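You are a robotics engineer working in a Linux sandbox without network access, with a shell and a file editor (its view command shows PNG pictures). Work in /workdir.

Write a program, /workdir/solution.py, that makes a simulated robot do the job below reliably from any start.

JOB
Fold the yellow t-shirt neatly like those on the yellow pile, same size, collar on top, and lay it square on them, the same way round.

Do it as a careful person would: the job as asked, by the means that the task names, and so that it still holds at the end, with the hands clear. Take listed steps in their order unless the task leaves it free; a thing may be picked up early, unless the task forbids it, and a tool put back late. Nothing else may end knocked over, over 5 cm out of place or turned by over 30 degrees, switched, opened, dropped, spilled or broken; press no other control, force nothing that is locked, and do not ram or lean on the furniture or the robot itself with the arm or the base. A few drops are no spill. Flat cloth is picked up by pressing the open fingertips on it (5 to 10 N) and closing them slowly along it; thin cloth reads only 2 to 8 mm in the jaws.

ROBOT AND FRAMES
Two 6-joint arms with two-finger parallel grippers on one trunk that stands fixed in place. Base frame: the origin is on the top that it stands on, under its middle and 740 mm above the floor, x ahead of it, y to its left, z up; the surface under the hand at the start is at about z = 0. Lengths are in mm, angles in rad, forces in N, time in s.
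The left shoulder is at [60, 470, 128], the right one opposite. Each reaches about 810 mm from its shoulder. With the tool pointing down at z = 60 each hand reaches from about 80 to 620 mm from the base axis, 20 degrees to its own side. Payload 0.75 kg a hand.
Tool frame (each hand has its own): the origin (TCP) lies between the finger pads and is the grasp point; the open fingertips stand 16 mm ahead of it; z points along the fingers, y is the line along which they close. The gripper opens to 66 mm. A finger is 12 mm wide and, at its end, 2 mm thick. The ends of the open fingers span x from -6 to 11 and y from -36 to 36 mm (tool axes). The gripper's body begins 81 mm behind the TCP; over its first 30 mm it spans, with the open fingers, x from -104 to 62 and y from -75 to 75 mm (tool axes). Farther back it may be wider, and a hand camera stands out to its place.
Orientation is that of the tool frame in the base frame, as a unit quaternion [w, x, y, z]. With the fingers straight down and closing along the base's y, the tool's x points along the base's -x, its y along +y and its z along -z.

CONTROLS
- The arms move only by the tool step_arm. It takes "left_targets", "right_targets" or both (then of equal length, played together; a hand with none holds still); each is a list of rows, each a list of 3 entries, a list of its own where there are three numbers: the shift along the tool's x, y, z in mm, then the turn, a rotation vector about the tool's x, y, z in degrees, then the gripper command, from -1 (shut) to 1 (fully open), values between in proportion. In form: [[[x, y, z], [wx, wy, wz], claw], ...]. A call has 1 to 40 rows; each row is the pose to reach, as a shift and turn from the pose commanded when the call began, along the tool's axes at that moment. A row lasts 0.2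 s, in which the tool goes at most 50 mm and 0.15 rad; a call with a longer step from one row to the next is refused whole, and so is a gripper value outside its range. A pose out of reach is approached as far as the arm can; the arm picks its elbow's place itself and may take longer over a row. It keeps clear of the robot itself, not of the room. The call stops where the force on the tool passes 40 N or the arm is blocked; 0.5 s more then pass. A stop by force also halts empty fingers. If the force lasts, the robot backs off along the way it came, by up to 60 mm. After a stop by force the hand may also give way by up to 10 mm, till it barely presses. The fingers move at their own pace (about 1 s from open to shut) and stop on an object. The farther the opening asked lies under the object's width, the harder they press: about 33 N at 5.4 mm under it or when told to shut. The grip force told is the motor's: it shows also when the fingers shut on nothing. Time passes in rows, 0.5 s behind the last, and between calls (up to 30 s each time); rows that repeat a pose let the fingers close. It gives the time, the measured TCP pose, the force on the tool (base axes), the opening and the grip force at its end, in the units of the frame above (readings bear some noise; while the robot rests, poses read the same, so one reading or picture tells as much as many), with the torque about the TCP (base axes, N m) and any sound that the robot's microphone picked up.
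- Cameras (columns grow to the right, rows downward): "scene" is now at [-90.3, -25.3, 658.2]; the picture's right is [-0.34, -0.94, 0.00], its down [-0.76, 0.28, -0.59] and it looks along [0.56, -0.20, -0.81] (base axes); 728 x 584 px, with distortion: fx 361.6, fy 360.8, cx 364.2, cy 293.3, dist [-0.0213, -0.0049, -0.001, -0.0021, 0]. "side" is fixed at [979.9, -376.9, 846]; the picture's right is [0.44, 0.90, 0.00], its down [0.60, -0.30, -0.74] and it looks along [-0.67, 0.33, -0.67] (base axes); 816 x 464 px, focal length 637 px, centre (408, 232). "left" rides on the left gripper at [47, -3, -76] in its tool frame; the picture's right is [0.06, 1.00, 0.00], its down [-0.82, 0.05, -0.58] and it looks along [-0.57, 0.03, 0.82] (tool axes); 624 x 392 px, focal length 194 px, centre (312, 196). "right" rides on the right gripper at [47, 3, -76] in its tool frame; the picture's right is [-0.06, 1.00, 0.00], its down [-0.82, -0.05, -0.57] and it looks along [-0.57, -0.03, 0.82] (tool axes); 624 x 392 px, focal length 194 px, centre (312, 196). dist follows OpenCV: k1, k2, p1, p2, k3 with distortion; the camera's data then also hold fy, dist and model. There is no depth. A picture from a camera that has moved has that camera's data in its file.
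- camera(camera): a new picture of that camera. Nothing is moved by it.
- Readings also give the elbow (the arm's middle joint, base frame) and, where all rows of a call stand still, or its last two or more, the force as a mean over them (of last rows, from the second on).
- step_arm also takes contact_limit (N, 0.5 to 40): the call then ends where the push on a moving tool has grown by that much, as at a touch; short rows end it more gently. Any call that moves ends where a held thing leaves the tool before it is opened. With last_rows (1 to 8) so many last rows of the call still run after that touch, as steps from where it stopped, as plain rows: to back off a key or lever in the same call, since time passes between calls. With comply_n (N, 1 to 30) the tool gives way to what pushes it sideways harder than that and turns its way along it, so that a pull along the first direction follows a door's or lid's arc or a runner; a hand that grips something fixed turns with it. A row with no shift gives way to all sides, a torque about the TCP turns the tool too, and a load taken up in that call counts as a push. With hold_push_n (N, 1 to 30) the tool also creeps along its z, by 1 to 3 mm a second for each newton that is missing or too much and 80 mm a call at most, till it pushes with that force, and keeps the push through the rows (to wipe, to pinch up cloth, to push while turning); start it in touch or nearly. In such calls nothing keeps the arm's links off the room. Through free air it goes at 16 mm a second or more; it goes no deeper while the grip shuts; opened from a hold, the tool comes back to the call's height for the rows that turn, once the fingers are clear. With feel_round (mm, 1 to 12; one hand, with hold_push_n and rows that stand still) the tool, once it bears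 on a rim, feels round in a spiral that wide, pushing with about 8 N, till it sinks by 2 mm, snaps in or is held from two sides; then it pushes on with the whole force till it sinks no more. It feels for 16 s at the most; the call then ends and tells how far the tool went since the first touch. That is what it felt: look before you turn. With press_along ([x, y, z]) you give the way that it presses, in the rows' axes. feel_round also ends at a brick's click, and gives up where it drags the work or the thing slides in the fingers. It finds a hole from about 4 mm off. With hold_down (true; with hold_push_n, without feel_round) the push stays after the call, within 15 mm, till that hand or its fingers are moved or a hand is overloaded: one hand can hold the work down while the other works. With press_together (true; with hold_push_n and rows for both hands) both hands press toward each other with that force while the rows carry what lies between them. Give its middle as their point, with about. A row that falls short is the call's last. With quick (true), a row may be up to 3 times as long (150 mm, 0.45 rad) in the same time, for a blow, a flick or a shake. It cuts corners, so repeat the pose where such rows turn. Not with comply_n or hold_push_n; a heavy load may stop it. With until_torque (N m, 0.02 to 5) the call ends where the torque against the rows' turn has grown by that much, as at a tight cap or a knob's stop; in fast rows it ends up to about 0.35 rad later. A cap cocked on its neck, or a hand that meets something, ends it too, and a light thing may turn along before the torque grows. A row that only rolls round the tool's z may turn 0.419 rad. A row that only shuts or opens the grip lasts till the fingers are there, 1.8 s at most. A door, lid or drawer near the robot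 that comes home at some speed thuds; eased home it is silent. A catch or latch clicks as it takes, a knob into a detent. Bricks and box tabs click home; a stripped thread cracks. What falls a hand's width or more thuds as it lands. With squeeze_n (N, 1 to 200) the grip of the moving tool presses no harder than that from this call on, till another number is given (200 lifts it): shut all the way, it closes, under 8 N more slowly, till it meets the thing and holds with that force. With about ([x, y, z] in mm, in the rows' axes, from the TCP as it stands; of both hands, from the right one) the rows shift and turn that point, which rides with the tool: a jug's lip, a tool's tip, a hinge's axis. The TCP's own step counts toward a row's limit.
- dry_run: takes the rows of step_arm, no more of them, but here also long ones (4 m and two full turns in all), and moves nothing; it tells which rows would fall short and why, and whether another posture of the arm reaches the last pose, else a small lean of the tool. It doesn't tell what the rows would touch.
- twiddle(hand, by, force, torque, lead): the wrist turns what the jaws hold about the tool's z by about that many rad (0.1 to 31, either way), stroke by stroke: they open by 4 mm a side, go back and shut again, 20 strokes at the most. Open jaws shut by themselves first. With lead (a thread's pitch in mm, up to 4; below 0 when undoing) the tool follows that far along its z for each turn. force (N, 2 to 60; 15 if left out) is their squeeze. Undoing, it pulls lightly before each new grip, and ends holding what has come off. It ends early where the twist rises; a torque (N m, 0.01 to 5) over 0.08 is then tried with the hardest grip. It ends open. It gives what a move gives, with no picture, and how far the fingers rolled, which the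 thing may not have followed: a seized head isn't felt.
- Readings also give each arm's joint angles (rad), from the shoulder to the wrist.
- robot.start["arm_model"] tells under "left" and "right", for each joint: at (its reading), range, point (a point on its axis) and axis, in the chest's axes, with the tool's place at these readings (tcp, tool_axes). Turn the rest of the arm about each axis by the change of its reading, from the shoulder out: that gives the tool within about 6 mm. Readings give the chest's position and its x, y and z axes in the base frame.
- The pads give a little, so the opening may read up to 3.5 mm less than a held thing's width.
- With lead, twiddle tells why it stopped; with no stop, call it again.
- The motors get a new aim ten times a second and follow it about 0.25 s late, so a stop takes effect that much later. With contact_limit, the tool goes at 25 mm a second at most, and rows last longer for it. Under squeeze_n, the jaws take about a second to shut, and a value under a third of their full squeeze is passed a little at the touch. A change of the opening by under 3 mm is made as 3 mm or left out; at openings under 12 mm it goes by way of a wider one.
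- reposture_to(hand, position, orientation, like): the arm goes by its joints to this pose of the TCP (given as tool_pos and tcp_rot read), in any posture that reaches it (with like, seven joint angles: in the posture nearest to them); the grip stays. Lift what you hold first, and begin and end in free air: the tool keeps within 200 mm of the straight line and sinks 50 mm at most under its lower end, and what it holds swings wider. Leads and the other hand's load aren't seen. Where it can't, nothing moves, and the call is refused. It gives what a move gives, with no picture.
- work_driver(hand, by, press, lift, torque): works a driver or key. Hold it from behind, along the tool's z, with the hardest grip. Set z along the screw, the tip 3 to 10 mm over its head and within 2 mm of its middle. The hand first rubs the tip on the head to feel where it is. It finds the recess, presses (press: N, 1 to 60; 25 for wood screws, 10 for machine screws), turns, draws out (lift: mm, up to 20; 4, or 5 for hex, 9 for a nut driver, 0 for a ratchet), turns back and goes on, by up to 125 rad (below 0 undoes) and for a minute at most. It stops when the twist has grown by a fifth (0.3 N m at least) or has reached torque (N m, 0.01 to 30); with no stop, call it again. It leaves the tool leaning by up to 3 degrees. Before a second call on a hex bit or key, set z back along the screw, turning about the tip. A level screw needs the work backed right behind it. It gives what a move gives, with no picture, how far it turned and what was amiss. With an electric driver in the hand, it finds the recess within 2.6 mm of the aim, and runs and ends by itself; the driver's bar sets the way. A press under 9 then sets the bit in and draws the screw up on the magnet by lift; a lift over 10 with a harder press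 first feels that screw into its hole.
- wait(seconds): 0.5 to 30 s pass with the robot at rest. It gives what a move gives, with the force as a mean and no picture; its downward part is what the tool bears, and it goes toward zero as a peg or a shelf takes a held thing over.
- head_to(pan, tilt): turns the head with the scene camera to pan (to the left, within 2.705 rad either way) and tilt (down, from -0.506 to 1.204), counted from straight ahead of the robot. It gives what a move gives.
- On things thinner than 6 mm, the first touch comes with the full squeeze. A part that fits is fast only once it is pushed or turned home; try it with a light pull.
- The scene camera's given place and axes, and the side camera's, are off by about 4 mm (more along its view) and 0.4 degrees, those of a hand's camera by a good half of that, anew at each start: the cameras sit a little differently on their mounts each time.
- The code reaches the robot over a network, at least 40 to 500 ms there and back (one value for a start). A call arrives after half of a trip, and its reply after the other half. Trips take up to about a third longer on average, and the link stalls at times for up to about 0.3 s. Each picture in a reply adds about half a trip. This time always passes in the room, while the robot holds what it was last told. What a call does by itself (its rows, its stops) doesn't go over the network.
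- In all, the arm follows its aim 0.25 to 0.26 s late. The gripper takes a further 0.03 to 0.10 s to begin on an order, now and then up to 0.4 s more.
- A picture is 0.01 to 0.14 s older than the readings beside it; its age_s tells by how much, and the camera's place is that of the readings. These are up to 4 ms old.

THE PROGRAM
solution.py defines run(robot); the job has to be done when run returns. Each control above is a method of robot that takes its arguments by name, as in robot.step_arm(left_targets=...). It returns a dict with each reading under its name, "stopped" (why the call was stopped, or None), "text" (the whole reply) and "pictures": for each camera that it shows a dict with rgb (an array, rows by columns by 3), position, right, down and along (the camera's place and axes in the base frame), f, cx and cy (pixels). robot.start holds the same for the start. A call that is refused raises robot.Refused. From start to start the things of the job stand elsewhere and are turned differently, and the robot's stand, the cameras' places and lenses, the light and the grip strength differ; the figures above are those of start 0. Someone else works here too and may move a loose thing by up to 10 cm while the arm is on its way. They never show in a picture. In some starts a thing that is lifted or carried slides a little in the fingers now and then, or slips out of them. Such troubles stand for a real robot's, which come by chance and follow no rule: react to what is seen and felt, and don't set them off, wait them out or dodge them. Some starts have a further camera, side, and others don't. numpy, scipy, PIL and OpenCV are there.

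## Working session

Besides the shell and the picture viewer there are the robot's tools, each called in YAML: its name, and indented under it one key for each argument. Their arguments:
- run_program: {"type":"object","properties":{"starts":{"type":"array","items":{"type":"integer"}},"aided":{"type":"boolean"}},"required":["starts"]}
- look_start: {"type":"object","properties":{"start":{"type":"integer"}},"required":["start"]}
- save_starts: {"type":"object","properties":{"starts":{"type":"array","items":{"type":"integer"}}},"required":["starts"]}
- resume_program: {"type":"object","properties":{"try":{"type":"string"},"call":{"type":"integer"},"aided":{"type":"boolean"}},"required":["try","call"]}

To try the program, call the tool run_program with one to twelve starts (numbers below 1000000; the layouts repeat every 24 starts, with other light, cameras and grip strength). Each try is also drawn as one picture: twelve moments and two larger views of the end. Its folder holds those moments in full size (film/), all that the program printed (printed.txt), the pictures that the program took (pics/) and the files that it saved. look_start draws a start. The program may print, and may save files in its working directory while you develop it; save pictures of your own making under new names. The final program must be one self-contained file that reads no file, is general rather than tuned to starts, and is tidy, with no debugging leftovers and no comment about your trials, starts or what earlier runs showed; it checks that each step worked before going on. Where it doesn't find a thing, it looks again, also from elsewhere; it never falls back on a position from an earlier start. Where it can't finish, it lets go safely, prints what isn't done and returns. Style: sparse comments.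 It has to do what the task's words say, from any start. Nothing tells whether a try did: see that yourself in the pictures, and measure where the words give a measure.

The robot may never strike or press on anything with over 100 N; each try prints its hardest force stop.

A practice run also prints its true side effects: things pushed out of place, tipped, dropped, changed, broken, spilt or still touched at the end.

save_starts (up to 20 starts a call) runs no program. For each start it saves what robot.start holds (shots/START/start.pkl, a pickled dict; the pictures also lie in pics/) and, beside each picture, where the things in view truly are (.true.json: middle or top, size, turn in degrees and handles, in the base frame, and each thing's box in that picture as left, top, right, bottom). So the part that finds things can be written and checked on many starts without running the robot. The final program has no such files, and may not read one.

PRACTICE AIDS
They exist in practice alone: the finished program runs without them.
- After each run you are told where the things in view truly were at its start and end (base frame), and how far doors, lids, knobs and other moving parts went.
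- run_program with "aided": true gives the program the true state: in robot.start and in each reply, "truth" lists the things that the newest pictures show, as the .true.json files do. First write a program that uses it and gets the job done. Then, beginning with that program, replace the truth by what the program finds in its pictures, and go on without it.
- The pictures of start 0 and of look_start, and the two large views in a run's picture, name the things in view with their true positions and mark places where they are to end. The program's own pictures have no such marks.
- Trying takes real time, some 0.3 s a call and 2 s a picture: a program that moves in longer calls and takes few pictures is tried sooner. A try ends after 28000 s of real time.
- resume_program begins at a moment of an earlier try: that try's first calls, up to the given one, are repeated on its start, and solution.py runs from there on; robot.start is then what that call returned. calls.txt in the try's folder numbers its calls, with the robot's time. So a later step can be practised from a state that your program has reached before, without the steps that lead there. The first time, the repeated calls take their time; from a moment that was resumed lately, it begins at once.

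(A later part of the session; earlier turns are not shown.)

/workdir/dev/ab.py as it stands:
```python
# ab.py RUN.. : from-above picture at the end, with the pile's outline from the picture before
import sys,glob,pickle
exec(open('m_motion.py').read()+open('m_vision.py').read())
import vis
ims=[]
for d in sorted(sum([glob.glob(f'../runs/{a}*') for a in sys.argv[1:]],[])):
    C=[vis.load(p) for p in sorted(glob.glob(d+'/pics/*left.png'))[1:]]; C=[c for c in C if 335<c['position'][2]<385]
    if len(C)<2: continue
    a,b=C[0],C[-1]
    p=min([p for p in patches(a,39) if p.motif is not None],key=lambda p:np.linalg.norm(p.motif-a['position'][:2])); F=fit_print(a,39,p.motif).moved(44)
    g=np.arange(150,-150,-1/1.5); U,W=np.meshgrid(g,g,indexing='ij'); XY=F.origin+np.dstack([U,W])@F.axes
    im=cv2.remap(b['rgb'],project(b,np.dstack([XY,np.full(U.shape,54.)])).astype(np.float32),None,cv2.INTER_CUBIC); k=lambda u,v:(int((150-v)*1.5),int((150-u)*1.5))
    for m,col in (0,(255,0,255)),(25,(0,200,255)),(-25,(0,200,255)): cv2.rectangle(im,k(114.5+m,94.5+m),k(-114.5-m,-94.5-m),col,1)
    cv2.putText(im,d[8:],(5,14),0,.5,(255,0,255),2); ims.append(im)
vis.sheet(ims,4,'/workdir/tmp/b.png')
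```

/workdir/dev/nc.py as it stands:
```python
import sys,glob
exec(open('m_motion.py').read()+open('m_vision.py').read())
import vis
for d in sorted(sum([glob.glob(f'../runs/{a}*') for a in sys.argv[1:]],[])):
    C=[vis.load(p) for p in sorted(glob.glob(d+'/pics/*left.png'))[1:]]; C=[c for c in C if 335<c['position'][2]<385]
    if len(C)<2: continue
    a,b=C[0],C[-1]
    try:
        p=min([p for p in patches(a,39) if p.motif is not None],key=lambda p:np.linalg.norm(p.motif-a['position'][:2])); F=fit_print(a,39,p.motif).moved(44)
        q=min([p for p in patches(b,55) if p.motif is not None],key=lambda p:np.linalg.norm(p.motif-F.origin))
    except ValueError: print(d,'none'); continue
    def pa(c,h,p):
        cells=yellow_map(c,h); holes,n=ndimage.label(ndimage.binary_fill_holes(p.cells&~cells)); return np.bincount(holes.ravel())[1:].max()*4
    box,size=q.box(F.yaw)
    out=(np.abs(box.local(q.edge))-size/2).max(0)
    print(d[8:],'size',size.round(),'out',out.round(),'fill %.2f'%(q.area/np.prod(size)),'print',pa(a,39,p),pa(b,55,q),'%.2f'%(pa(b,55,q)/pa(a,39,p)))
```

```bash
cd /workdir; cd dev; python3 ab.py 066; python3 lb.py 066; python3 nc.py 066; python3 ll.py 066
```

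```text
66_113 pile 433 422 -14 sw -98 | land 10 13 -3.5 (-1.0) | end 9 5 -1.0 (-0.7) | d 7 3 n1
66_118 pile 307 492 -14 sw -97 | land 9 8 0.0 (-4.3) | end 9 8 0.0 (-4.3) | d 6 -1 n0
66_108 pile 353 502 15 sw -67 | land 2 2 2.0 (1.3) | end 2 2 2.0 (1.3) | d 10 0 n0
66_111 pile 292 529 13 sw -64 | land 4 4 3.0 (6.1) | end 6 -2 1.5 (3.4) | d 5 2 n1
66_114 pile 298 321 -22 sw -62 | land -5 -2 0.0 (0.6) | end -5 -2 0.0 (0.6) | d 10 2 n0
66_116 pile 303 470 6 sw -51 | land 2 -6 -2.0 (-1.6) | end 2 -6 -2.0 (-1.6) | d 8 10 n0
66_119 pile 291 509 22 sw -26 | land -1 1 4.0 (0.9) | end -1 1 4.0 (0.9) | d 11 -4 n0
66_109 pile 252 252 -3 sw -11 | land 2 2 3.5 (5.5) | end 2 2 3.5 (5.5) | d 6 8 n0
66_110 pile 305 308 26 sw 5 | land -5 -2 1.5 (1.7) | end -5 -2 1.5 (1.7) | d 7 -1 n0
66_115 pile 242 271 22 sw 27 | land 4 -3 -2.0 (-3.6) | end 4 -3 -2.0 (-3.6) | d 7 -3 n0
66_117 pile 265 302 33 sw 33 | land -6 -1 -1.0 (-5.7) | end -6 -1 -1.0 (-5.7) | d 3 8 n0
66_112 pile 248 268 37 sw 37 | land -6 -2 -3.0 (-2.2) | end -4 -3 -3.0 (-3.4) | d 9 -1 n1
66.0 [ 0.8  1.   0.2 -0.2  1.  -0.1  0.3 -0.5  7.5  2. ] [5.4 5.  2.5 3.5 5.1 3.7 2.1 3.2 2.2 4.4]
066_start108 size [222. 178.] out [9. 2.] fill 1.00 print 8480 9132 1.08
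066_start109 size [219. 189.] out [12.  3.] fill 0.99 print 8536 8572 1.00
066_start110 size [218. 175.] out [12.  4.] fill 1.00 print 8300 8184 0.99
066_start111 size [215. 178.] out [7. 4.] fill 1.00 print 8416 8852 1.05
066_start112 size [219. 176.] out [10.  4.] fill 1.00 print 8260 8604 1.04
066_start113 size [214. 178.] out [9. 4.] fill 1.00 print 8328 8788 1.06
066_start114 size [217. 176.] out [9. 5.] fill 1.00 print 8156 8628 1.06
066_start115 size [214. 171.] out [8. 8.] fill 1.00 print 8172 8728 1.07
066_start116 size [214. 185.] out [9. 7.] fill 1.00 print 8120 8276 1.02
066_start117 size [212. 183.] out [10.  4.] fill 1.00 print 8124 8464 1.04
066_start118 size [216. 174.] out [10.  4.] fill 1.00 print 8328 8976 1.08
066_start119 size [218. 169.] out [12.  5.] fill 0.99 print 8484 8860 1.04
066_start108  bias [0. 0.] print [-28.   2.   1.] ext [-119.  116.   90.  -90.   95.  -84.] pile [-111.  105.   84.  -86.   90.  -91.] [nan nan nan nan]
066_start109  bias [0. 0.] print [-30.   2.   5.] ext [-126.  121.   93. -104.   95.  -89.] pile [-112.  105.   85.  -89.   88.  -92.] [nan nan nan nan]
066_start110  bias [0. 0.] print [-36.  -1.   2.] ext [-124.  110.   82.  -93.   84.  -98.] pile [-112.  103.   81.  -88.   86.  -93.] [nan nan nan nan]
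066_start111  bias [0. 0.] print [-26.  -0.   6.] ext [-117.  117.   90.  -91.   92.  -83.] pile [-113.  102.   82.  -87.   87.  -88.] [nan nan nan nan]
066_start112  bias [0. 0.] print [-35.  -3.  -2.] ext [-126.  102.   85.  -91.   84.  -98.] pile [-111.  101.   82.  -87.   88.  -91.] [nan nan nan nan]
066_start113  bias [0. 0.] print [-16.  17.  -1.] ext [-105.  120.  104.  -77.   99.  -79.] pile [-112.  101.   82.  -86.   86.  -89.] [nan nan nan nan]
066_start114  bias [0. 0.] print [-37. -11.   1.] ext [-123.  108.   85.  -93.   83.  -94.] pile [-110.  101.   81.  -85.   87.  -92.] [nan nan nan nan]
066_start115  bias [0. 0.] print [-25.  -6.  -4.] ext [-110.  115.   87.  -90.   83.  -95.] pile [-110.  102.   80.  -85.   87.  -91.] [nan nan nan nan]
066_start116  bias [0. 0.] print [-29. -12.  -2.] ext [-117.  111.   82.  -99.   86. -106.] pile [-111.  100.   80.  -86.   86.  -92.] [nan nan nan nan]
066_start117  bias [0. 0.] print [-33.   1.  -6.] ext [-126.  104.   94.  -92.   86.  -96.] pile [-110.  103.   82.  -85.   88.  -91.] [nan nan nan nan]
066_start118  bias [0. 0.] print [-14.   7.  -4.] ext [-109.  119.   91.  -82.   94.  -86.] pile [-113.  104.   80.  -86.   87.  -92.] [nan nan nan nan]
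066_start119  bias [2. 0.] print [-28.   3.   1.] ext [-124.  112.   86.  -91.   81.  -85.] pile [-112.   99.   81.  -86.   85.  -89.] [nan nan nan nan]
[   0.2    0.   -28.1   -0.    -0.2 -118.8  112.9   89.2  -91.    88.5  -91.  -111.3  102.4   82.   -86.3   87.2  -90.9    nan    nan    nan    nan]
[0.7 0.  6.9 7.4 3.5 7.  5.9 5.9 6.6 5.9 7.6 1.  1.8 1.5 1.2 1.1 1.3 nan nan nan nan]/workdir/dev/ll.py:19: RuntimeWarning: Mean of empty slice
  R=np.array(R); print(np.nanmean(R,0),np.nanstd(R,0),sep='\n')
numpy/lib/_nanfunctions_impl.py:2015: RuntimeWarning: Degrees of freedom <= 0 for slice.
  var = nanvar(a, axis=axis, dtype=dtype, out=out, ddof=ddof,
```

View /workdir/tmp/b.png

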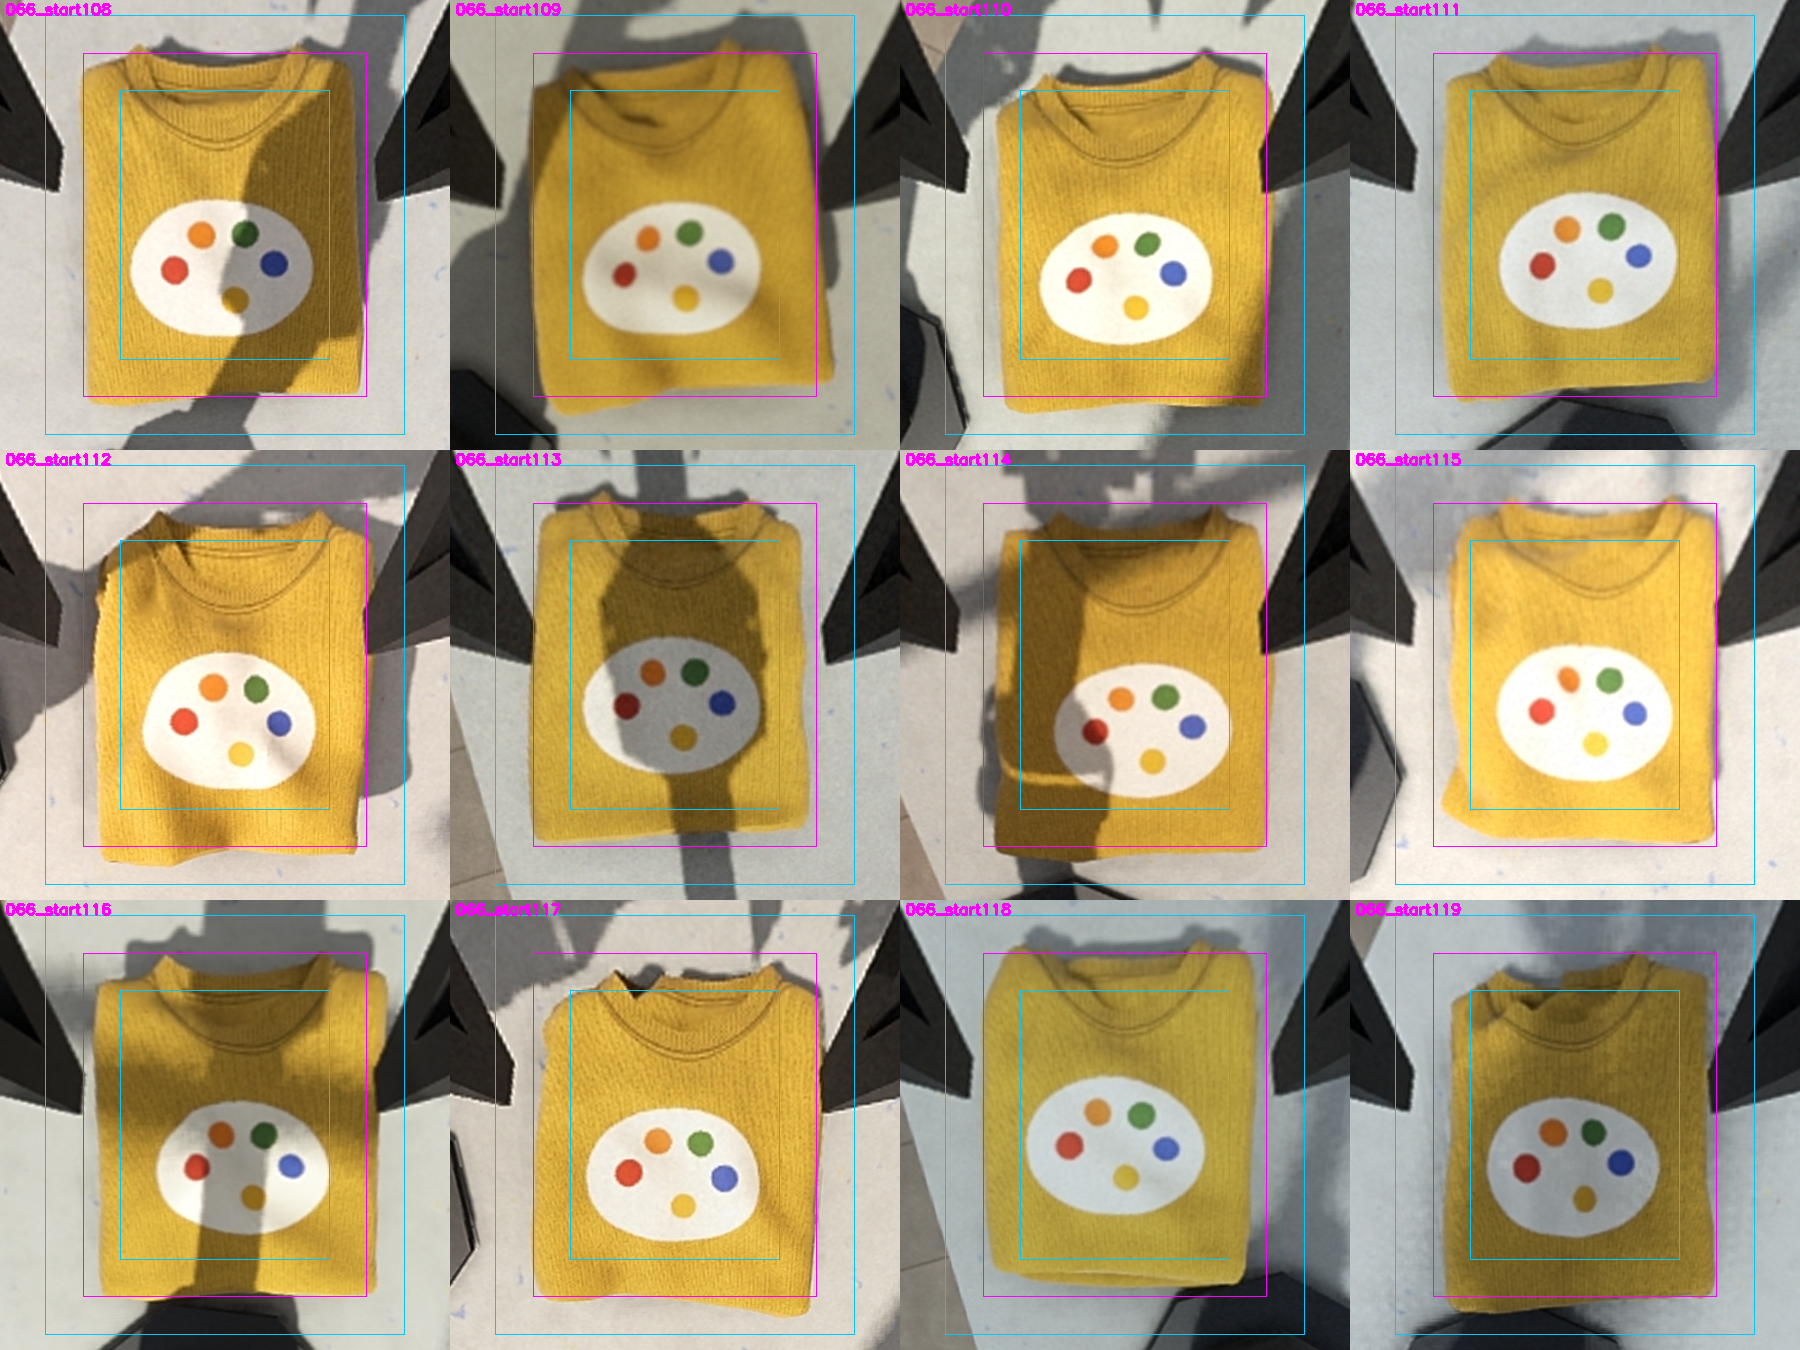

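run_program:
  starts: [120,121,122,123,124,125,126,127,128,129,130,131]

```text
start 120: the program ran to its end; ended at 217 s after 112 calls; force stops 0; side effects: none; picture: runs/067_start120/film.png
truly, at the start (base frame, mm): yellow t-shirt middle [401.0, -83.0, 2.0], its own corners (two of the hem, then the upper outer ends) [[197.0, 116.0, 2.0], [147.0, -213.0, 2.0], [477.0, -350.0, 3.0], [552.0, 149.0, 3.0]], the middle of its top edge [602.0, -113.0, 2.0], 100% lying open; folded yellow t-shirt middle [350.0, 330.0, 31.0], turned -87.0 degrees; folded yellow t-shirt middle [363.0, 324.0, 10.0], turned -89.0 degrees; wooden chest middle [324.0, -455.0, 39.0], turned -90.0 degrees; wooden foot middle [239.0, -510.0, 17.0], turned -90.0 degrees; wooden pelvis middle [325.0, -560.0, 27.0], turned -90.0 degrees; wooden foot middle [239.0, -570.0, 17.0], turned -90.0 degrees
truly, at the end (base frame, mm): yellow t-shirt middle [342.0, 336.0, 54.0], its own corners (two of the hem, then the upper outer ends) [[415.0, 366.0, 43.0], [430.0, 319.0, 43.0], [359.0, 366.0, 54.0], [361.0, 296.0, 43.0]], the middle of its top edge [463.0, 340.0, 42.0], 27% lying open; folded yellow t-shirt middle [350.0, 330.0, 31.0], turned -87.0 degrees; folded yellow t-shirt middle [363.0, 324.0, 10.0], turned -89.0 degrees; wooden chest middle [324.0, -455.0, 39.0], turned -90.0 degrees; wooden foot middle [239.0, -510.0, 17.0], turned -90.0 degrees; wooden pelvis middle [325.0, -560.0, 27.0], turned -90.0 degrees; wooden foot middle [239.0, -570.0, 17.0], turned -90.0 degrees
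The shirt lies folded on the pile.

start 121: the program ran to its end; ended at 197 s after 111 calls; force stops 0; side effects: none; picture: runs/067_start121/film.png
truly, at the start (base frame, mm): yellow t-shirt middle [373.0, -88.0, 2.0], its own corners (two of the hem, then the upper outer ends) [[146.0, 84.0, 2.0], [137.0, -248.0, 2.0], [481.0, -343.0, 3.0], [494.0, 161.0, 3.0]], the middle of its top edge [576.0, -93.0, 2.0], 100% lying open; folded yellow t-shirt middle [249.0, 242.0, 31.0], turned -76.0 degrees; folded yellow t-shirt middle [263.0, 243.0, 10.0], turned -79.0 degrees; wooden chest middle [324.0, -455.0, 39.0], turned -90.0 degrees; wooden foot middle [239.0, -510.0, 17.0], turned -90.0 degrees
truly, at the end (base frame, mm): yellow t-shirt middle [241.0, 246.0, 55.0], its own corners (two of the hem, then the upper outer ends) [[307.0, 288.0, 43.0], [322.0, 262.0, 43.0], [273.0, 292.0, 57.0], [249.0, 238.0, 43.0]], the middle of its top edge [351.0, 278.0, 43.0], 27% lying open; folded yellow t-shirt middle [249.0, 242.0, 31.0], turned -76.0 degrees; folded yellow t-shirt middle [263.0, 243.0, 10.0], turned -79.0 degrees; wooden chest middle [324.0, -455.0, 39.0], turned -90.0 degrees; wooden foot middle [239.0, -510.0, 17.0], turned -90.0 degrees; wooden pelvis middle [325.0, -560.0, 27.0], turned -90.0 degrees; wooden foot middle [239.0, -570.0, 17.0], turned -90.0 degrees
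The shirt lies folded on the pile.

start 122: the program ran to its end; ended at 195 s after 107 calls; force stops 0; side effects: none; picture: runs/067_start122/film.png
truly, at the start (base frame, mm): yellow t-shirt middle [458.0, -56.0, 2.0], its own corners (two of the hem, then the upper outer ends) [[250.0, 139.0, 2.0], [207.0, -191.0, 2.0], [540.0, -321.0, 3.0], [605.0, 178.0, 3.0]], the middle of its top edge [657.0, -81.0, 4.0], 100% lying open; folded yellow t-shirt middle [215.0, 247.0, 31.0], turned -67.0 degrees; folded yellow t-shirt middle [228.0, 243.0, 10.0], turned -69.0 degrees; wooden chest middle [324.0, -455.0, 39.0], turned -90.0 degrees; wooden foot middle [239.0, -510.0, 17.0], turned -90.0 degrees; wooden pelvis middle [325.0, -560.0, 27.0], turned -90.0 degrees
truly, at the end (base frame, mm): yellow t-shirt middle [214.0, 252.0, 56.0], its own corners (two of the hem, then the upper outer ends) [[276.0, 282.0, 43.0], [299.0, 275.0, 45.0], [216.0, 299.0, 54.0], [242.0, 219.0, 44.0]], the middle of its top edge [317.0, 303.0, 43.0], 26% lying open; folded yellow t-shirt middle [215.0, 247.0, 31.0], turned -67.0 degrees; folded yellow t-shirt middle [228.0, 243.0, 10.0], turned -69.0 degrees; wooden chest middle [324.0, -455.0, 39.0], turned -90.0 degrees; wooden foot middle [239.0, -510.0, 17.0], turned -90.0 degrees; wooden pelvis middle [325.0, -560.0, 27.0], turned -90.0 degrees; wooden foot middle [239.0, -570.0, 17.0], turned -90.0 degrees
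The shirt lies folded on the pile.

start 123: the program ran to its end; ended at 184 s after 106 calls; force stops 0; side effects: none; picture: runs/067_start123/film.png
truly, at the start (base frame, mm): yellow t-shirt middle [372.0, -66.0, 2.0], its own corners (two of the hem, then the upper outer ends) [[160.0, 125.0, 2.0], [124.0, -206.0, 2.0], [458.0, -329.0, 3.0], [514.0, 173.0, 3.0]], the middle of its top edge [574.0, -88.0, 2.0], 100% lying open; wooden chest middle [324.0, -455.0, 39.0], turned -90.0 degrees; folded yellow t-shirt middle [213.0, 255.0, 31.0], turned -98.0 degrees; folded yellow t-shirt middle [222.0, 239.0, 10.0], turned -100.0 degrees; wooden foot middle [239.0, -510.0, 17.0], turned -90.0 degrees; wooden pelvis middle [325.0, -560.0, 27.0], turned -90.0 degrees; wooden foot middle [239.0, -570.0, 17.0], turned -90.0 degrees
truly, at the end (base frame, mm): yellow t-shirt middle [199.0, 251.0, 56.0], its own corners (two of the hem, then the upper outer ends) [[273.0, 256.0, 43.0], [264.0, 208.0, 55.0], [236.0, 274.0, 53.0], [212.0, 202.0, 43.0]], the middle of its top edge [315.0, 241.0, 43.0], 27% lying open; folded yellow t-shirt middle [213.0, 255.0, 31.0], turned -98.0 degrees; folded yellow t-shirt middle [222.0, 239.0, 10.0], turned -100.0 degrees; wooden chest middle [324.0, -455.0, 39.0], turned -90.0 degrees; wooden foot middle [239.0, -510.0, 17.0], turned -90.0 degrees; wooden pelvis middle [325.0, -560.0, 27.0], turned -90.0 degrees; wooden foot middle [239.0, -570.0, 17.0], turned -90.0 degrees
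The shirt lies folded on the pile.

start 124: the program ran to its end; ended at 197 s after 112 calls; force stops 0; side effects: none; picture: runs/067_start124/film.png
truly, at the start (base frame, mm): yellow t-shirt middle [409.0, -70.0, 2.0], its own corners (two of the hem, then the upper outer ends) [[181.0, 100.0, 2.0], [175.0, -232.0, 2.0], [519.0, -324.0, 3.0], [528.0, 180.0, 3.0]], the middle of its top edge [612.0, -74.0, 2.0], 100% lying open; folded yellow t-shirt middle [283.0, 255.0, 31.0], turned -99.0 degrees; folded yellow t-shirt middle [291.0, 241.0, 10.0], turned -102.0 degrees; wooden chest middle [324.0, -455.0, 39.0], turned -90.0 degrees; wooden foot middle [239.0, -510.0, 17.0], turned -90.0 degrees
truly, at the end (base frame, mm): yellow t-shirt middle [272.0, 254.0, 55.0], its own corners (two of the hem, then the upper outer ends) [[343.0, 253.0, 43.0], [354.0, 229.0, 45.0], [306.0, 297.0, 53.0], [277.0, 213.0, 43.0]], the middle of its top edge [391.0, 246.0, 43.0], 28% lying open; folded yellow t-shirt middle [283.0, 255.0, 31.0], turned -99.0 degrees; folded yellow t-shirt middle [291.0, 241.0, 10.0], turned -102.0 degrees; wooden chest middle [324.0, -455.0, 39.0], turned -90.0 degrees; wooden foot middle [239.0, -510.0, 17.0], turned -90.0 degrees; wooden pelvis middle [325.0, -560.0, 27.0], turned -90.0 degrees; wooden foot middle [239.0, -570.0, 17.0], turned -90.0 degrees
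The shirt lies folded on the pile.

start 125: the program ran to its end; ended at 186 s after 104 calls; force stops 0; side effects: none; picture: runs/067_start125/film.png
truly, at the start (base frame, mm): yellow t-shirt middle [394.0, -66.0, 2.0], its own corners (two of the hem, then the upper outer ends) [[133.0, 50.0, 2.0], [202.0, -276.0, 2.0], [558.0, -289.0, 3.0], [453.0, 203.0, 3.0]], the middle of its top edge [593.0, -24.0, 2.0], 100% lying open; folded yellow t-shirt middle [222.0, 267.0, 31.0], turned -64.0 degrees; folded yellow t-shirt middle [235.0, 262.0, 10.0], turned -67.0 degrees; wooden chest middle [324.0, -455.0, 39.0], turned -90.0 degrees; wooden foot middle [239.0, -510.0, 17.0], turned -90.0 degrees; wooden pelvis middle [325.0, -560.0, 27.0], turned -90.0 degrees
truly, at the end (base frame, mm): yellow t-shirt middle [216.0, 268.0, 56.0], its own corners (two of the hem, then the upper outer ends) [[276.0, 314.0, 43.0], [290.0, 284.0, 43.0], [203.0, 303.0, 64.0], [244.0, 236.0, 43.0]], the middle of its top edge [323.0, 318.0, 43.0], 26% lying open; folded yellow t-shirt middle [222.0, 267.0, 31.0], turned -64.0 degrees; folded yellow t-shirt middle [235.0, 262.0, 10.0], turned -67.0 degrees; wooden chest middle [324.0, -455.0, 39.0], turned -90.0 degrees; wooden foot middle [239.0, -510.0, 17.0], turned -90.0 degrees; wooden pelvis middle [325.0, -560.0, 27.0], turned -90.0 degrees; wooden foot middle [239.0, -570.0, 17.0], turned -90.0 degrees
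The shirt lies folded on the pile.

start 126: the program ran to its end; ended at 236 s after 111 calls; force stops 0; side effects: none; picture: runs/067_start126/film.png
truly, at the start (base frame, mm): yellow t-shirt middle [464.0, -102.0, 2.0], its own corners (two of the hem, then the upper outer ends) [[243.0, 77.0, 2.0], [224.0, -255.0, 2.0], [566.0, -359.0, 3.0], [595.0, 140.0, 4.0]], the middle of its top edge [666.0, -111.0, 2.0], 100% lying open; folded yellow t-shirt middle [248.0, 255.0, 31.0], turned -109.0 degrees; folded yellow t-shirt middle [254.0, 246.0, 10.0], turned -112.0 degrees; wooden chest middle [324.0, -455.0, 39.0], turned -90.0 degrees; wooden foot middle [239.0, -510.0, 17.0], turned -90.0 degrees
truly, at the end (base frame, mm): yellow t-shirt middle [247.0, 254.0, 55.0], its own corners (two of the hem, then the upper outer ends) [[322.0, 251.0, 43.0], [305.0, 207.0, 54.0], [311.0, 275.0, 58.0], [246.0, 217.0, 43.0]], the middle of its top edge [356.0, 206.0, 38.0], 28% lying open; folded yellow t-shirt middle [248.0, 255.0, 31.0], turned -109.0 degrees; folded yellow t-shirt middle [254.0, 246.0, 10.0], turned -112.0 degrees; wooden chest middle [324.0, -455.0, 39.0], turned -90.0 degrees; wooden foot middle [239.0, -510.0, 17.0], turned -90.0 degrees; wooden pelvis middle [325.0, -560.0, 27.0], turned -90.0 degrees; wooden foot middle [239.0, -570.0, 17.0], turned -90.0 degrees
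The shirt lies folded on the pile.

start 127: the program ran to its end; ended at 186 s after 106 calls; force stops 0; side effects: none; picture: runs/067_start127/film.png
truly, at the start (base frame, mm): yellow t-shirt middle [445.0, -106.0, 2.0], its own corners (two of the hem, then the upper outer ends) [[203.0, 45.0, 2.0], [225.0, -288.0, 3.0], [574.0, -350.0, 2.0], [543.0, 153.0, 4.0]], the middle of its top edge [647.0, -93.0, 2.0], 100% lying open; wooden chest middle [324.0, -455.0, 39.0], turned -90.0 degrees; wooden pelvis middle [325.0, -560.0, 27.0], turned -90.0 degrees; wooden foot middle [239.0, -510.0, 17.0], turned -90.0 degrees; wooden foot middle [239.0, -570.0, 17.0], turned -90.0 degrees; folded yellow t-shirt middle [244.0, 300.0, 31.0], turned -101.0 degrees; folded yellow t-shirt middle [246.0, 293.0, 10.0], turned -102.0 degrees; figure plinth middle [295.0, -690.0, 15.0], turned -90.0 degrees; leaflet middle [588.0, -730.0, 133.0], turned -90.0 degrees; wooden thigh middle [354.0, -815.0, 51.0], turned -90.0 degrees; wooden head middle [294.0, -815.0, 32.0], turned -90.0 degrees
truly, at the end (base frame, mm): yellow t-shirt middle [252.0, 297.0, 57.0], its own corners (two of the hem, then the upper outer ends) [[327.0, 300.0, 43.0], [325.0, 239.0, 52.0], [292.0, 324.0, 57.0], [259.0, 257.0, 43.0]], the middle of its top edge [362.0, 285.0, 35.0], 26% lying open; folded yellow t-shirt middle [244.0, 300.0, 31.0], turned -101.0 degrees; folded yellow t-shirt middle [246.0, 293.0, 10.0], turned -102.0 degrees; wooden chest middle [324.0, -455.0, 39.0], turned -90.0 degrees; wooden foot middle [239.0, -510.0, 17.0], turned -90.0 degrees; wooden pelvis middle [325.0, -560.0, 27.0], turned -90.0 degrees; wooden foot middle [239.0, -570.0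, 17.0], turned -90.0 degrees
The shirt lies folded on the pile.

start 128: the program ran to its end; ended at 195 s after 104 calls; force stops 0; side effects: none; picture: runs/067_start128/film.png
truly, at the start (base frame, mm): yellow t-shirt middle [415.0, -51.0, 2.0], its own corners (two of the hem, then the upper outer ends) [[199.0, 135.0, 2.0], [170.0, -196.0, 2.0], [508.0, -312.0, 3.0], [554.0, 188.0, 3.0]], the middle of its top edge [616.0, -67.0, 2.0], 100% lying open; folded yellow t-shirt middle [331.0, 404.0, 31.0], turned -64.0 degrees; folded yellow t-shirt middle [343.0, 399.0, 10.0], turned -67.0 degrees; wooden chest middle [274.0, -405.0, 39.0], turned -90.0 degrees; wooden foot middle [189.0, -460.0, 17.0], turned -90.0 degrees; wooden pelvis middle [275.0, -510.0, 27.0], turned -90.0 degrees
truly, at the end (base frame, mm): yellow t-shirt middle [314.0, 408.0, 54.0], its own corners (two of the hem, then the upper outer ends) [[379.0, 454.0, 43.0], [402.0, 423.0, 44.0], [328.0, 463.0, 56.0], [346.0, 373.0, 42.0]], the middle of its top edge [421.0, 461.0, 43.0], 28% lying open; wooden chest middle [274.0, -405.0, 39.0], turned -90.0 degrees; folded yellow t-shirt middle [330.0, 405.0, 31.0], turned -64.0 degrees; folded yellow t-shirt middle [343.0, 400.0, 10.0], turned -66.0 degrees; wooden foot middle [189.0, -460.0, 17.0], turned -90.0 degrees; wooden pelvis middle [275.0, -510.0, 27.0], turned -90.0 degrees; wooden foot middle [189.0, -520.0, 17.0], turned -90.0 degrees
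The shirt lies folded on the pile.

start 129: the program ran to its end; ended at 216 s after 106 calls; force stops 0; side effects: none; picture: runs/067_start129/film.png
truly, at the start (base frame, mm): yellow t-shirt middle [371.0, 128.0, 2.0], its own corners (two of the hem, then the upper outer ends) [[178.0, 337.0, 2.0], [111.0, 11.0, 2.0], [433.0, -142.0, 3.0], [534.0, 352.0, 3.0]], the middle of its top edge [570.0, 87.0, 2.0], 100% lying open; wooden chest middle [274.0, -255.0, 39.0], turned -90.0 degrees; folded yellow t-shirt middle [344.0, 579.0, 31.0], turned -88.0 degrees; folded yellow t-shirt middle [355.0, 572.0, 10.0], turned -91.0 degrees; wooden foot middle [189.0, -310.0, 17.0], turned -90.0 degrees; wooden pelvis middle [275.0, -360.0, 27.0], turned -90.0 degrees; wooden foot middle [189.0, -370.0, 17.0], turned -90.0 degrees
truly, at the end (base frame, mm): yellow t-shirt middle [332.0, 574.0, 54.0], its own corners (two of the hem, then the upper outer ends) [[410.0, 590.0, 43.0], [418.0, 560.0, 43.0], [374.0, 622.0, 51.0], [348.0, 538.0, 42.0]], the middle of its top edge [452.0, 572.0, 43.0], 28% lying open; wooden chest middle [274.0, -255.0, 39.0], turned -90.0 degrees; wooden pelvis middle [275.0, -360.0, 27.0], turned -90.0 degrees; wooden foot middle [189.0, -310.0, 17.0], turned -90.0 degrees; wooden foot middle [189.0, -370.0, 17.0], turned -90.0 degrees; figure plinth middle [245.0, -490.0, 15.0], turned -90.0 degrees; folded yellow t-shirt middle [344.0, 579.0, 31.0], turned -88.0 degrees; leaflet middle [538.0, -530.0, 133.0], turned -90.0 degrees; wooden thigh middle [304.0, -615.0, 51.0], turned -90.0 degrees; folded yellow t-shirt middle [355.0, 572.0, 10.0], turned -91.0 degrees; wooden head middle [244.0, -615.0, 32.0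], turned -90.0 degrees
The shirt lies folded on the pile.

start 130: the program ran to its end; ended at 201 s after 108 calls; force stops 0; side effects: none; picture: runs/067_start130/film.png
truly, at the start (base frame, mm): yellow t-shirt middle [385.0, 123.0, 2.0], its own corners (two of the hem, then the upper outer ends) [[116.0, 217.0, 2.0], [210.0, -102.0, 2.0], [566.0, -87.0, 3.0], [424.0, 397.0, 3.0]], the middle of its top edge [580.0, 180.0, 2.0], 100% lying open; leaflet middle [538.0, -530.0, 133.0], turned -90.0 degrees; wooden thigh middle [304.0, -615.0, 51.0], turned -90.0 degrees; figure plinth middle [245.0, -490.0, 15.0], turned -90.0 degrees; wooden pelvis middle [275.0, -360.0, 27.0], turned -90.0 degrees; wooden head middle [244.0, -615.0, 32.0], turned -90.0 degrees; wooden shin middle [244.0, -668.0, 47.0], turned -90.0 degrees; wooden chest middle [274.0, -255.0, 39.0], turned -90.0 degrees; wooden foot middle [189.0, -370.0, 17.0], turned -90.0 degrees; folded yellow t-shirt middle [374.0, 592.0, 31.0], turned -86.0 degrees; peg board middle [274.0, -695.0, 11.0], turned -90.0 degrees; wooden foot middle [189.0, -310.0, 17.0], turned -90.0 degrees; wooden upper arm middle [177.0, -620.0, 13.0], turned -90.0 degrees; folded yellow t-shirt middle [388.0, 588.0, 10.0], turned -88.0 degrees
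truly, at the end (base frame, mm): yellow t-shirt middle [379.0, 595.0, 54.0], its own corners (two of the hem, then the upper outer ends) [[463.0, 603.0, 43.0], [467.0, 592.0, 48.0], [408.0, 642.0, 53.0], [401.0, 537.0, 43.0]], the middle of its top edge [494.0, 608.0, 35.0], 26% lying open; wooden chest middle [274.0, -255.0, 39.0], turned -90.0 degrees; wooden pelvis middle [275.0, -360.0, 27.0], turned -90.0 degrees; wooden foot middle [189.0, -310.0, 17.0], turned -90.0 degrees; wooden foot middle [189.0, -370.0, 17.0], turned -90.0 degrees; figure plinth middle [245.0, -490.0, 15.0], turned -90.0 degrees; leaflet middle [538.0, -530.0, 133.0], turned -90.0 degrees; wooden thigh middle [304.0, -615.0, 51.0], turned -90.0 degrees; folded yellow t-shirt middle [375.0, 595.0, 31.0], turned -85.0 degrees; wooden head middle [244.0, -615.0, 32.0], turned -90.0 degrees; folded yellow t-shirt middle [388.0, 590.0, 10.0], turned -88.0 degrees
The shirt lies folded on the pile.

start 131: the program ran to its end; ended at 192 s after 104 calls; force stops 0; side effects: none; picture: runs/067_start131/film.png
truly, at the start (base frame, mm): yellow t-shirt middle [379.0, 15.0, 2.0], its own corners (two of the hem, then the upper outer ends) [[139.0, 169.0, 2.0], [157.0, -163.0, 2.0], [506.0, -230.0, 3.0], [481.0, 273.0, 3.0]], the middle of its top edge [582.0, 26.0, 2.0], 100% lying open; wooden chest middle [324.0, -355.0, 39.0], turned -90.0 degrees; folded yellow t-shirt middle [326.0, 432.0, 31.0], turned -82.0 degrees; folded yellow t-shirt middle [339.0, 431.0, 10.0], turned -85.0 degrees; wooden foot middle [239.0, -410.0, 17.0], turned -90.0 degrees; wooden pelvis middle [325.0, -460.0, 27.0], turned -90.0 degrees; wooden foot middle [239.0, -470.0,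 17.0], turned -90.0 degrees
truly, at the end (base frame, mm): yellow t-shirt middle [317.0, 432.0, 55.0], its own corners (two of the hem, then the upper outer ends) [[387.0, 453.0, 43.0], [393.0, 407.0, 54.0], [351.0, 467.0, 51.0], [337.0, 386.0, 43.0]], the middle of its top edge [433.0, 447.0, 43.0], 26% lying open; wooden chest middle [324.0, -355.0, 39.0], turned -90.0 degrees; folded yellow t-shirt middle [326.0, 432.0, 31.0], turned -82.0 degrees; folded yellow t-shirt middle [339.0, 431.0, 10.0], turned -85.0 degrees; wooden foot middle [239.0, -410.0, 17.0], turned -90.0 degrees; wooden pelvis middle [325.0, -460.0, 27.0], turned -90.0 degrees; wooden foot middle [239.0, -470.0, 17.0], turned -90.0 degrees; figure plinth middle [295.0, -590.0, 15.0], turned -90.0 degrees
The shirt lies folded on the pile.
```

```bash
cd /workdir; cd dev; python3 ab.py 067; python3 lb.py 067; python3 nc.py 067; python3 ll.py 067 2>/dev/null
```

```text
67_130 pile 374 610 3 sw -113 | land 11 3 -2.5 (-1.7) | end 10 0 1.0 (-2.1) | d 5 -10 n1
67_129 pile 349 552 -2 sw -105 | land 1 -2 0.0 (-3.1) | end 1 -2 0.0 (-3.1) | d 10 6 n0
67_131 pile 329 434 5 sw -53 | land 2 3 -1.0 (-2.6) | end 2 3 -1.0 (-2.6) | d 8 -7 n0
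67_120 pile 347 333 3 sw -44 | land -0 11 -1.0 (2.1) | end 4 5 -4.0 (-0.0) | d 9 -1 n1
67_126 pile 248 236 -18 sw -33 | land 8 1 -2.5 (-6.2) | end 8 1 0.0 (-0.2) | d 5 2 n1
67_124 pile 292 269 -5 sw -31 | land 4 -6 6.0 (3.0) | end 3 -2 5.5 (4.2) | d 3 3 n1
67_127 pile 250 290 -10 sw -11 | land 9 -2 2.0 (0.1) | end 9 -2 2.0 (0.1) | d 6 1 n0
67_128 pile 329 415 29 sw -11 | land -2 9 1.5 (0.8) | end -2 9 1.5 (0.8) | d 9 4 n0
67_121 pile 247 240 13 sw 9 | land 4 12 3.5 (-2.3) | end 3 6 3.5 (-0.0) | d 3 4 n1
67_123 pile 214 267 -8 sw 19 | land -1 -4 0.0 (1.3) | end -1 -4 0.0 (1.3) | d 7 -2 n0
67_122 pile 212 257 20 sw 38 | land 9 6 0.0 (-0.5) | end 9 6 0.0 (-0.5) | d 5 1 n0
67_125 pile 216 281 28 sw 58 | land 7 3 1.5 (-1.2) | end 7 3 1.5 (-1.2) | d 4 -6 n0
67.0 [ 4.3  2.9  0.6 -0.9  4.3  2.   0.8 -0.3  6.3 -0.4] [4.3 5.5 2.4 2.4 4.  3.8 2.2 1.9 2.3 4.7]
067_start120 size [219. 174.] out [11.  4.] fill 1.00 print 8280 8140 0.98
067_start121 size [212. 181.] out [11.  4.] fill 1.00 print 8660 8796 1.02
067_start122 size [213. 179.] out [10.  5.] fill 1.00 print 8528 9032 1.06
067_start123 size [214. 173.] out [9. 2.] fill 1.00 print 8456 8760 1.04
067_start124 size [215. 181.] out [7. 6.] fill 1.00 print 8264 8292 1.00
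067_start125 size [212. 170.] out [7. 3.] fill 1.00 print 8240 8628 1.05
067_start126 size [212. 176.] out [7. 6.] fill 1.00 print 8144 8176 1.00
067_start127 size [216. 177.] out [8. 5.] fill 1.00 print 8372 9120 1.09
067_start128 size [218. 179.] out [7. 5.] fill 1.00 print 8312 8888 1.07
067_start129 size [218. 184.] out [10.  8.] fill 1.00 print 8316 8336 1.00
067_start130 size [217. 165.] out [8. 4.] fill 1.01 print 8340 8616 1.03
067_start131 size [215. 167.] out [11.  3.] fill 1.00 print 8240 8488 1.03
067_start120  bias [0. 0.] print [-33.  19.   2.] ext [-121.  114.   98.  -82.  102.  -85.] pile [-112.  101.   83.  -87.   86.  -89.] [nan nan nan nan]
067_start121  bias [0. 0.] print [-23.  10.  -2.] ext [-108.  114.  102.  -82.  107.  -86.] pile [-112.  102.   82.  -87.   87.  -91.] [nan nan nan nan]
067_start122  bias [0. 0.] print [-17.   8.  -1.] ext [-108.  118.   98.  -87.   92.  -87.] pile [-112.  101.   83.  -89.   89.  -91.] [nan nan nan nan]
067_start123  bias [ 4. -5.] print [-30.  -2.   1.] ext [-121.  107.   81.  -95.   84.  -91.] pile [-112.  100.   82.  -87.   86.  -90.] [nan nan nan nan]
067_start124  bias [0. 0.] print [-26.  -5.   3.] ext [-116.  117.   82. -105.   90.  -95.] pile [-111.  104.   82.  -86.   89.  -92.] [nan nan nan nan]
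067_start125  bias [0. 0.] print [-21.   4.  -1.] ext [-110.  111.   86.  -82.   86.  -86.] pile [-111.  101.   82.  -87.   86.  -90.] [nan nan nan nan]
067_start126  bias [0. 0.] print [-12.  -5.  -6.] ext [-107.  115.   89.  -89.   87.  -95.] pile [-111.  102.   80.  -86.   86.  -93.] [nan nan nan nan]
067_start127  bias [0. 0.] print [-13.   5.   0.] ext [-107.  118.   86.  -93.   86.  -97.] pile [-111.  102.   82.  -87.   87.  -91.] [nan nan nan nan]
067_start128  bias [0. 0.] print [-31.   5.   1.] ext [-124.  108.  101.  -81.   98.  -84.] pile [-111.  100.   82.  -86.   87.  -90.] [nan nan nan nan]
067_start129  bias [0. 0.] print [-30.  -7.  -3.] ext [-117.  115.   89.  -96.   84. -104.] pile [-111.  103.   80.  -86.   86.  -92.] [nan nan nan nan]
067_start130  bias [0. 0.] print [-9. 10. -2.] ext [-106.  128.   88.  -80.   88.  -84.] pile [-112.  105.   83.  -85.   88.  -90.] [nan nan nan nan]
067_start131  bias [0. 0.] print [-27.   1.  -3.] ext [-114.  111.   85.  -81.   83.  -86.] pile [-110.  100.   81.  -85.   86.  -90.] [nan nan nan nan]
[   0.3   -0.4  -22.8    3.4   -0.9 -113.3  114.7   90.4  -87.7   90.6  -90.  -111.3  101.7   81.9  -86.5   87.   -90.7    nan    nan    nan    nan]
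[1.  1.3 7.9 7.4 2.4 6.1 5.3 7.  7.6 7.4 6.1 0.5 1.5 0.9 0.9 1.  1.  nan nan nan nan]
```

View /workdir/tmp/b.png

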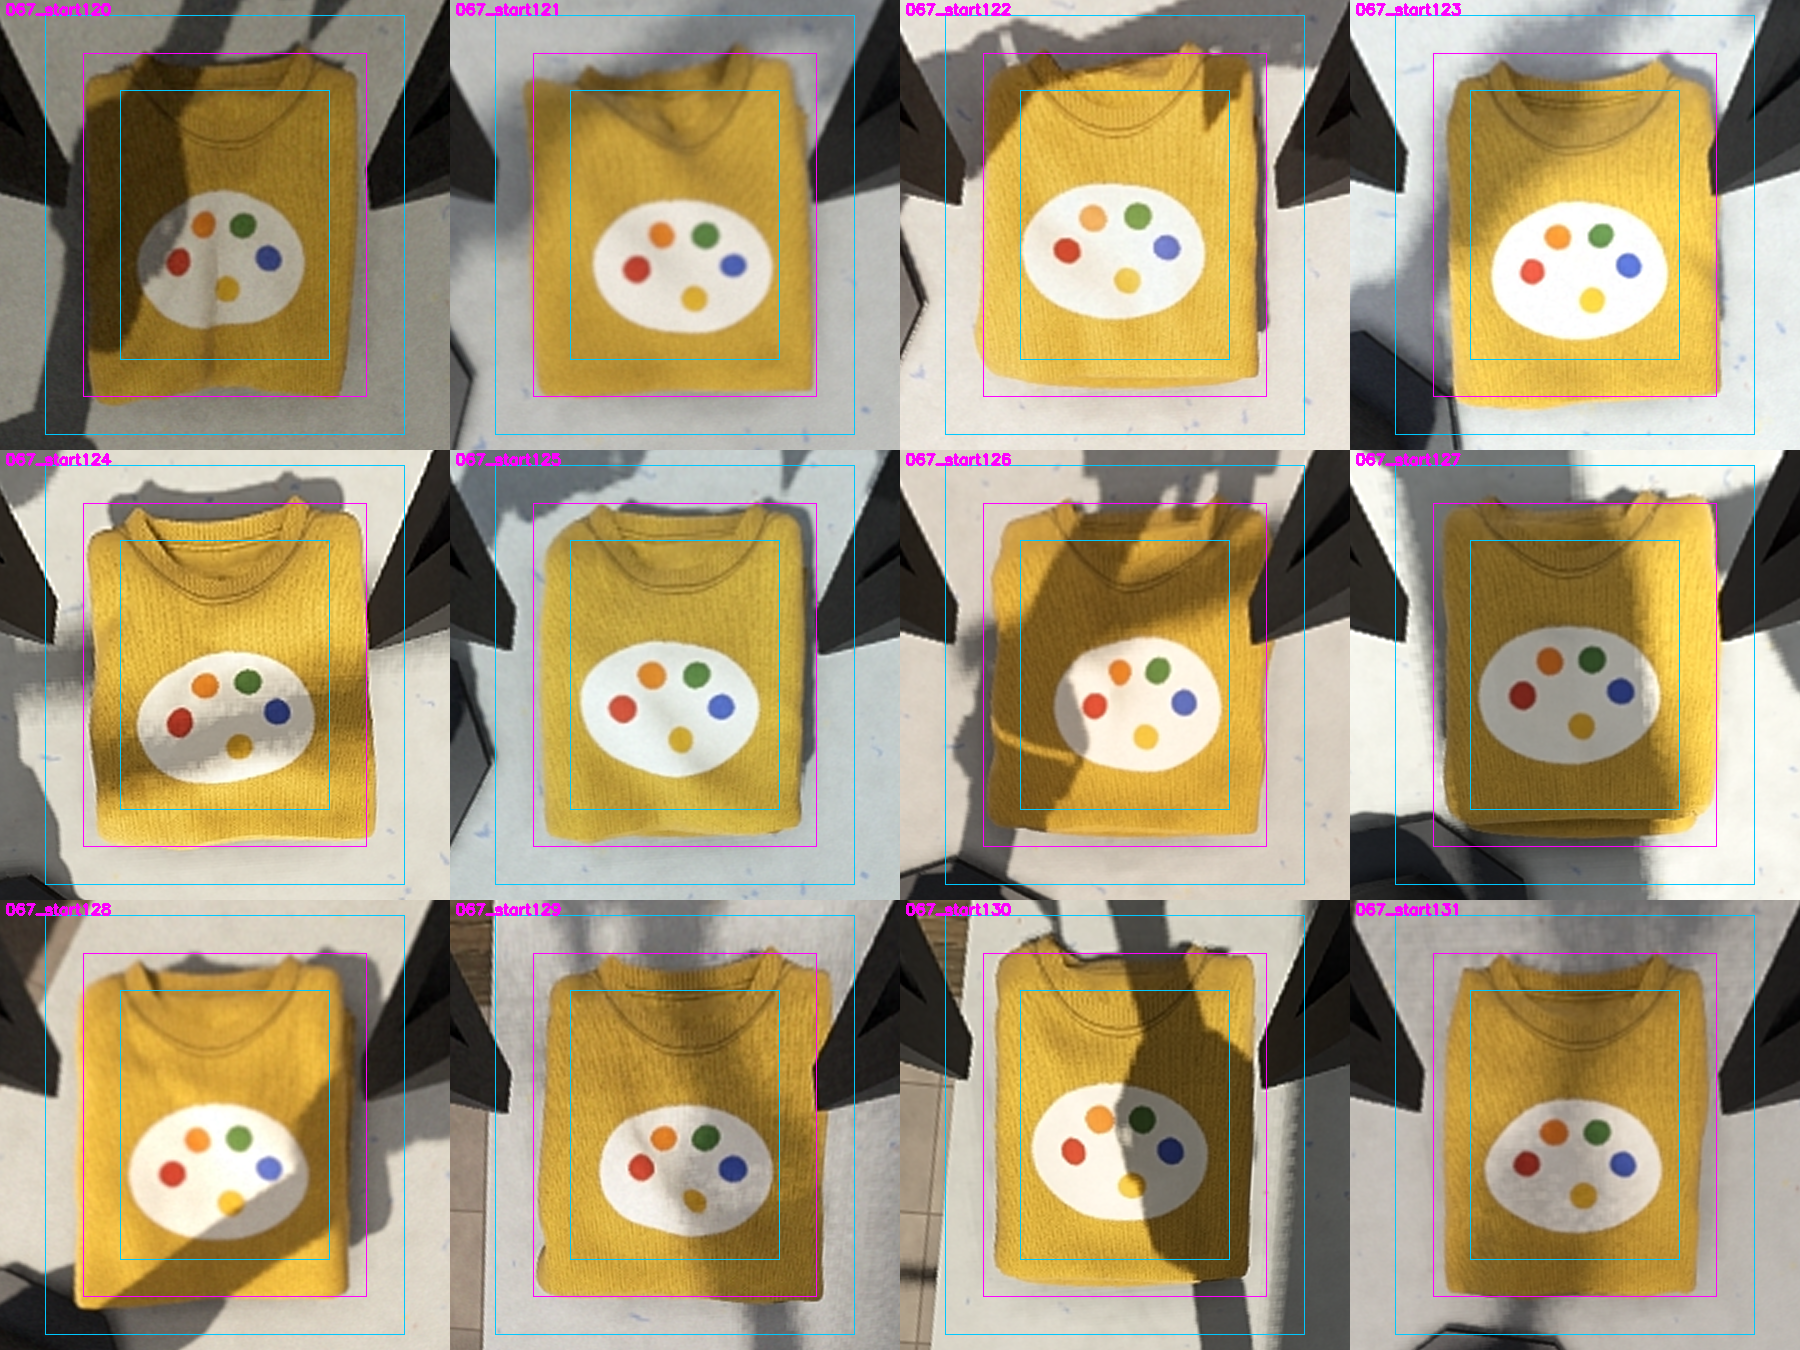

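```bash
cd /workdir; cd dev; cat fz.py | head -30; python3 ab2.py 067_start130 067_start120 067_start121 067_start124; ls ../runs/067_start130 ../runs/067_start130/film; cat ../runs/067_start130/printed.txt; grep -h -i "hardest\|stop" ../runs/06[67]_start*/printed.txt ../runs/06[67]_start*/calls.txt | sort | uniq -c | sort -rn | head
```

```text
# fz.py cam index RUN.. : crop around the pile in the index-th (from the end) picture of that camera
import sys,glob,re
from vis import *
ims=[];W=470
for d in sorted(sum([glob.glob(f'../runs/{a}*') for a in sys.argv[3:]],[])):
    x,y=map(float,re.findall(r'-?\d+\.?\d*',[l for l in open(d+'/log.txt') if l.startswith('pile')][-1])[:2]); z=60;r=float(__import__("os").environ.get("R",190))
    c=load(sorted(glob.glob(d+f'/pics/*{sys.argv[1]}.png'))[int(sys.argv[2])])
    p=project(c,[x,y,z]); k=c['f']*r/(np.array([x,y,z])-c['position']).dot(c['along']); s=W/2/k
    im=cv2.warpAffine(c['rgb'],np.array([[s,0,W/2-s*p[0]],[0,s,W*.45-s*p[1]]]),(W,int(W*.9)),flags=cv2.INTER_CUBIC)
    cv2.putText(im,d[8:],(5,im.shape[0]-8),0,.7,(255,0,255),2); ims.append(im)
sheet(ims,4,'/workdir/tmp/a.png')
067_start120 0 box [210. 176.] extent [223. 186.] [-7. -2.] 3.0 print [-44.   0.] -0.1
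067_start120 1 box [219. 182.] extent [233. 193.] [-7.  9.] 2.0 print [-33.  19.] 2.1
067_start120 2 box [220. 175.] extent [240. 183.] [-2.  3.] -1.0 print [-24.   3.] -0.0
067_start121 0 box [210. 177.] extent [221. 185.] [-7. -2.] 0.5 print [-45.  -0.] -0.0
067_start121 1 box [209. 186.] extent [227. 198.] [-3. 10.] 4.0 print [-23.  11.] -2.3
067_start121 2 box [213. 181.] extent [229. 190.] [-4.  4.] 4.0 print [-27.  -5.] -0.0
067_start124 0 box [212. 179.] extent [223. 187.] [-5. -1.] -0.5 print [-44.   1.] -0.1
067_start124 1 box [217. 182.] extent [230. 189.] [-1. -7.] 5.5 print [-26.  -5.] 3.0
067_start124 2 box [215. 181.] extent [231. 194.] [-3. -3.] 5.0 print [-29.  -0.] 4.2
067_start130 0 box [212. 176.] extent [225. 185.] [-6.  0.] -0.5 print [-45.   1.] 0.1
067_start130 1 box [219. 169.] extent [236. 176.] [5. 3.] -3.0 print [-9. 10.] -1.7
067_start130 2 box [217. 166.] extent [232. 173.] [4. 0.] 0.5 print [-18.   4.] -2.1
../runs/067_start130:
calls.txt
film
film.png
pics
printed.txt
solution.py

../runs/067_start130/film:
00_0s.png
01_22s.png
02_35s.png
03_57s.png
04_75s.png
05_83s.png
06_107s.png
07_111s.png
08_126s.png
09_153s.png
10_162s.png
11_201s.png
The shirt lies folded on the pile.
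```

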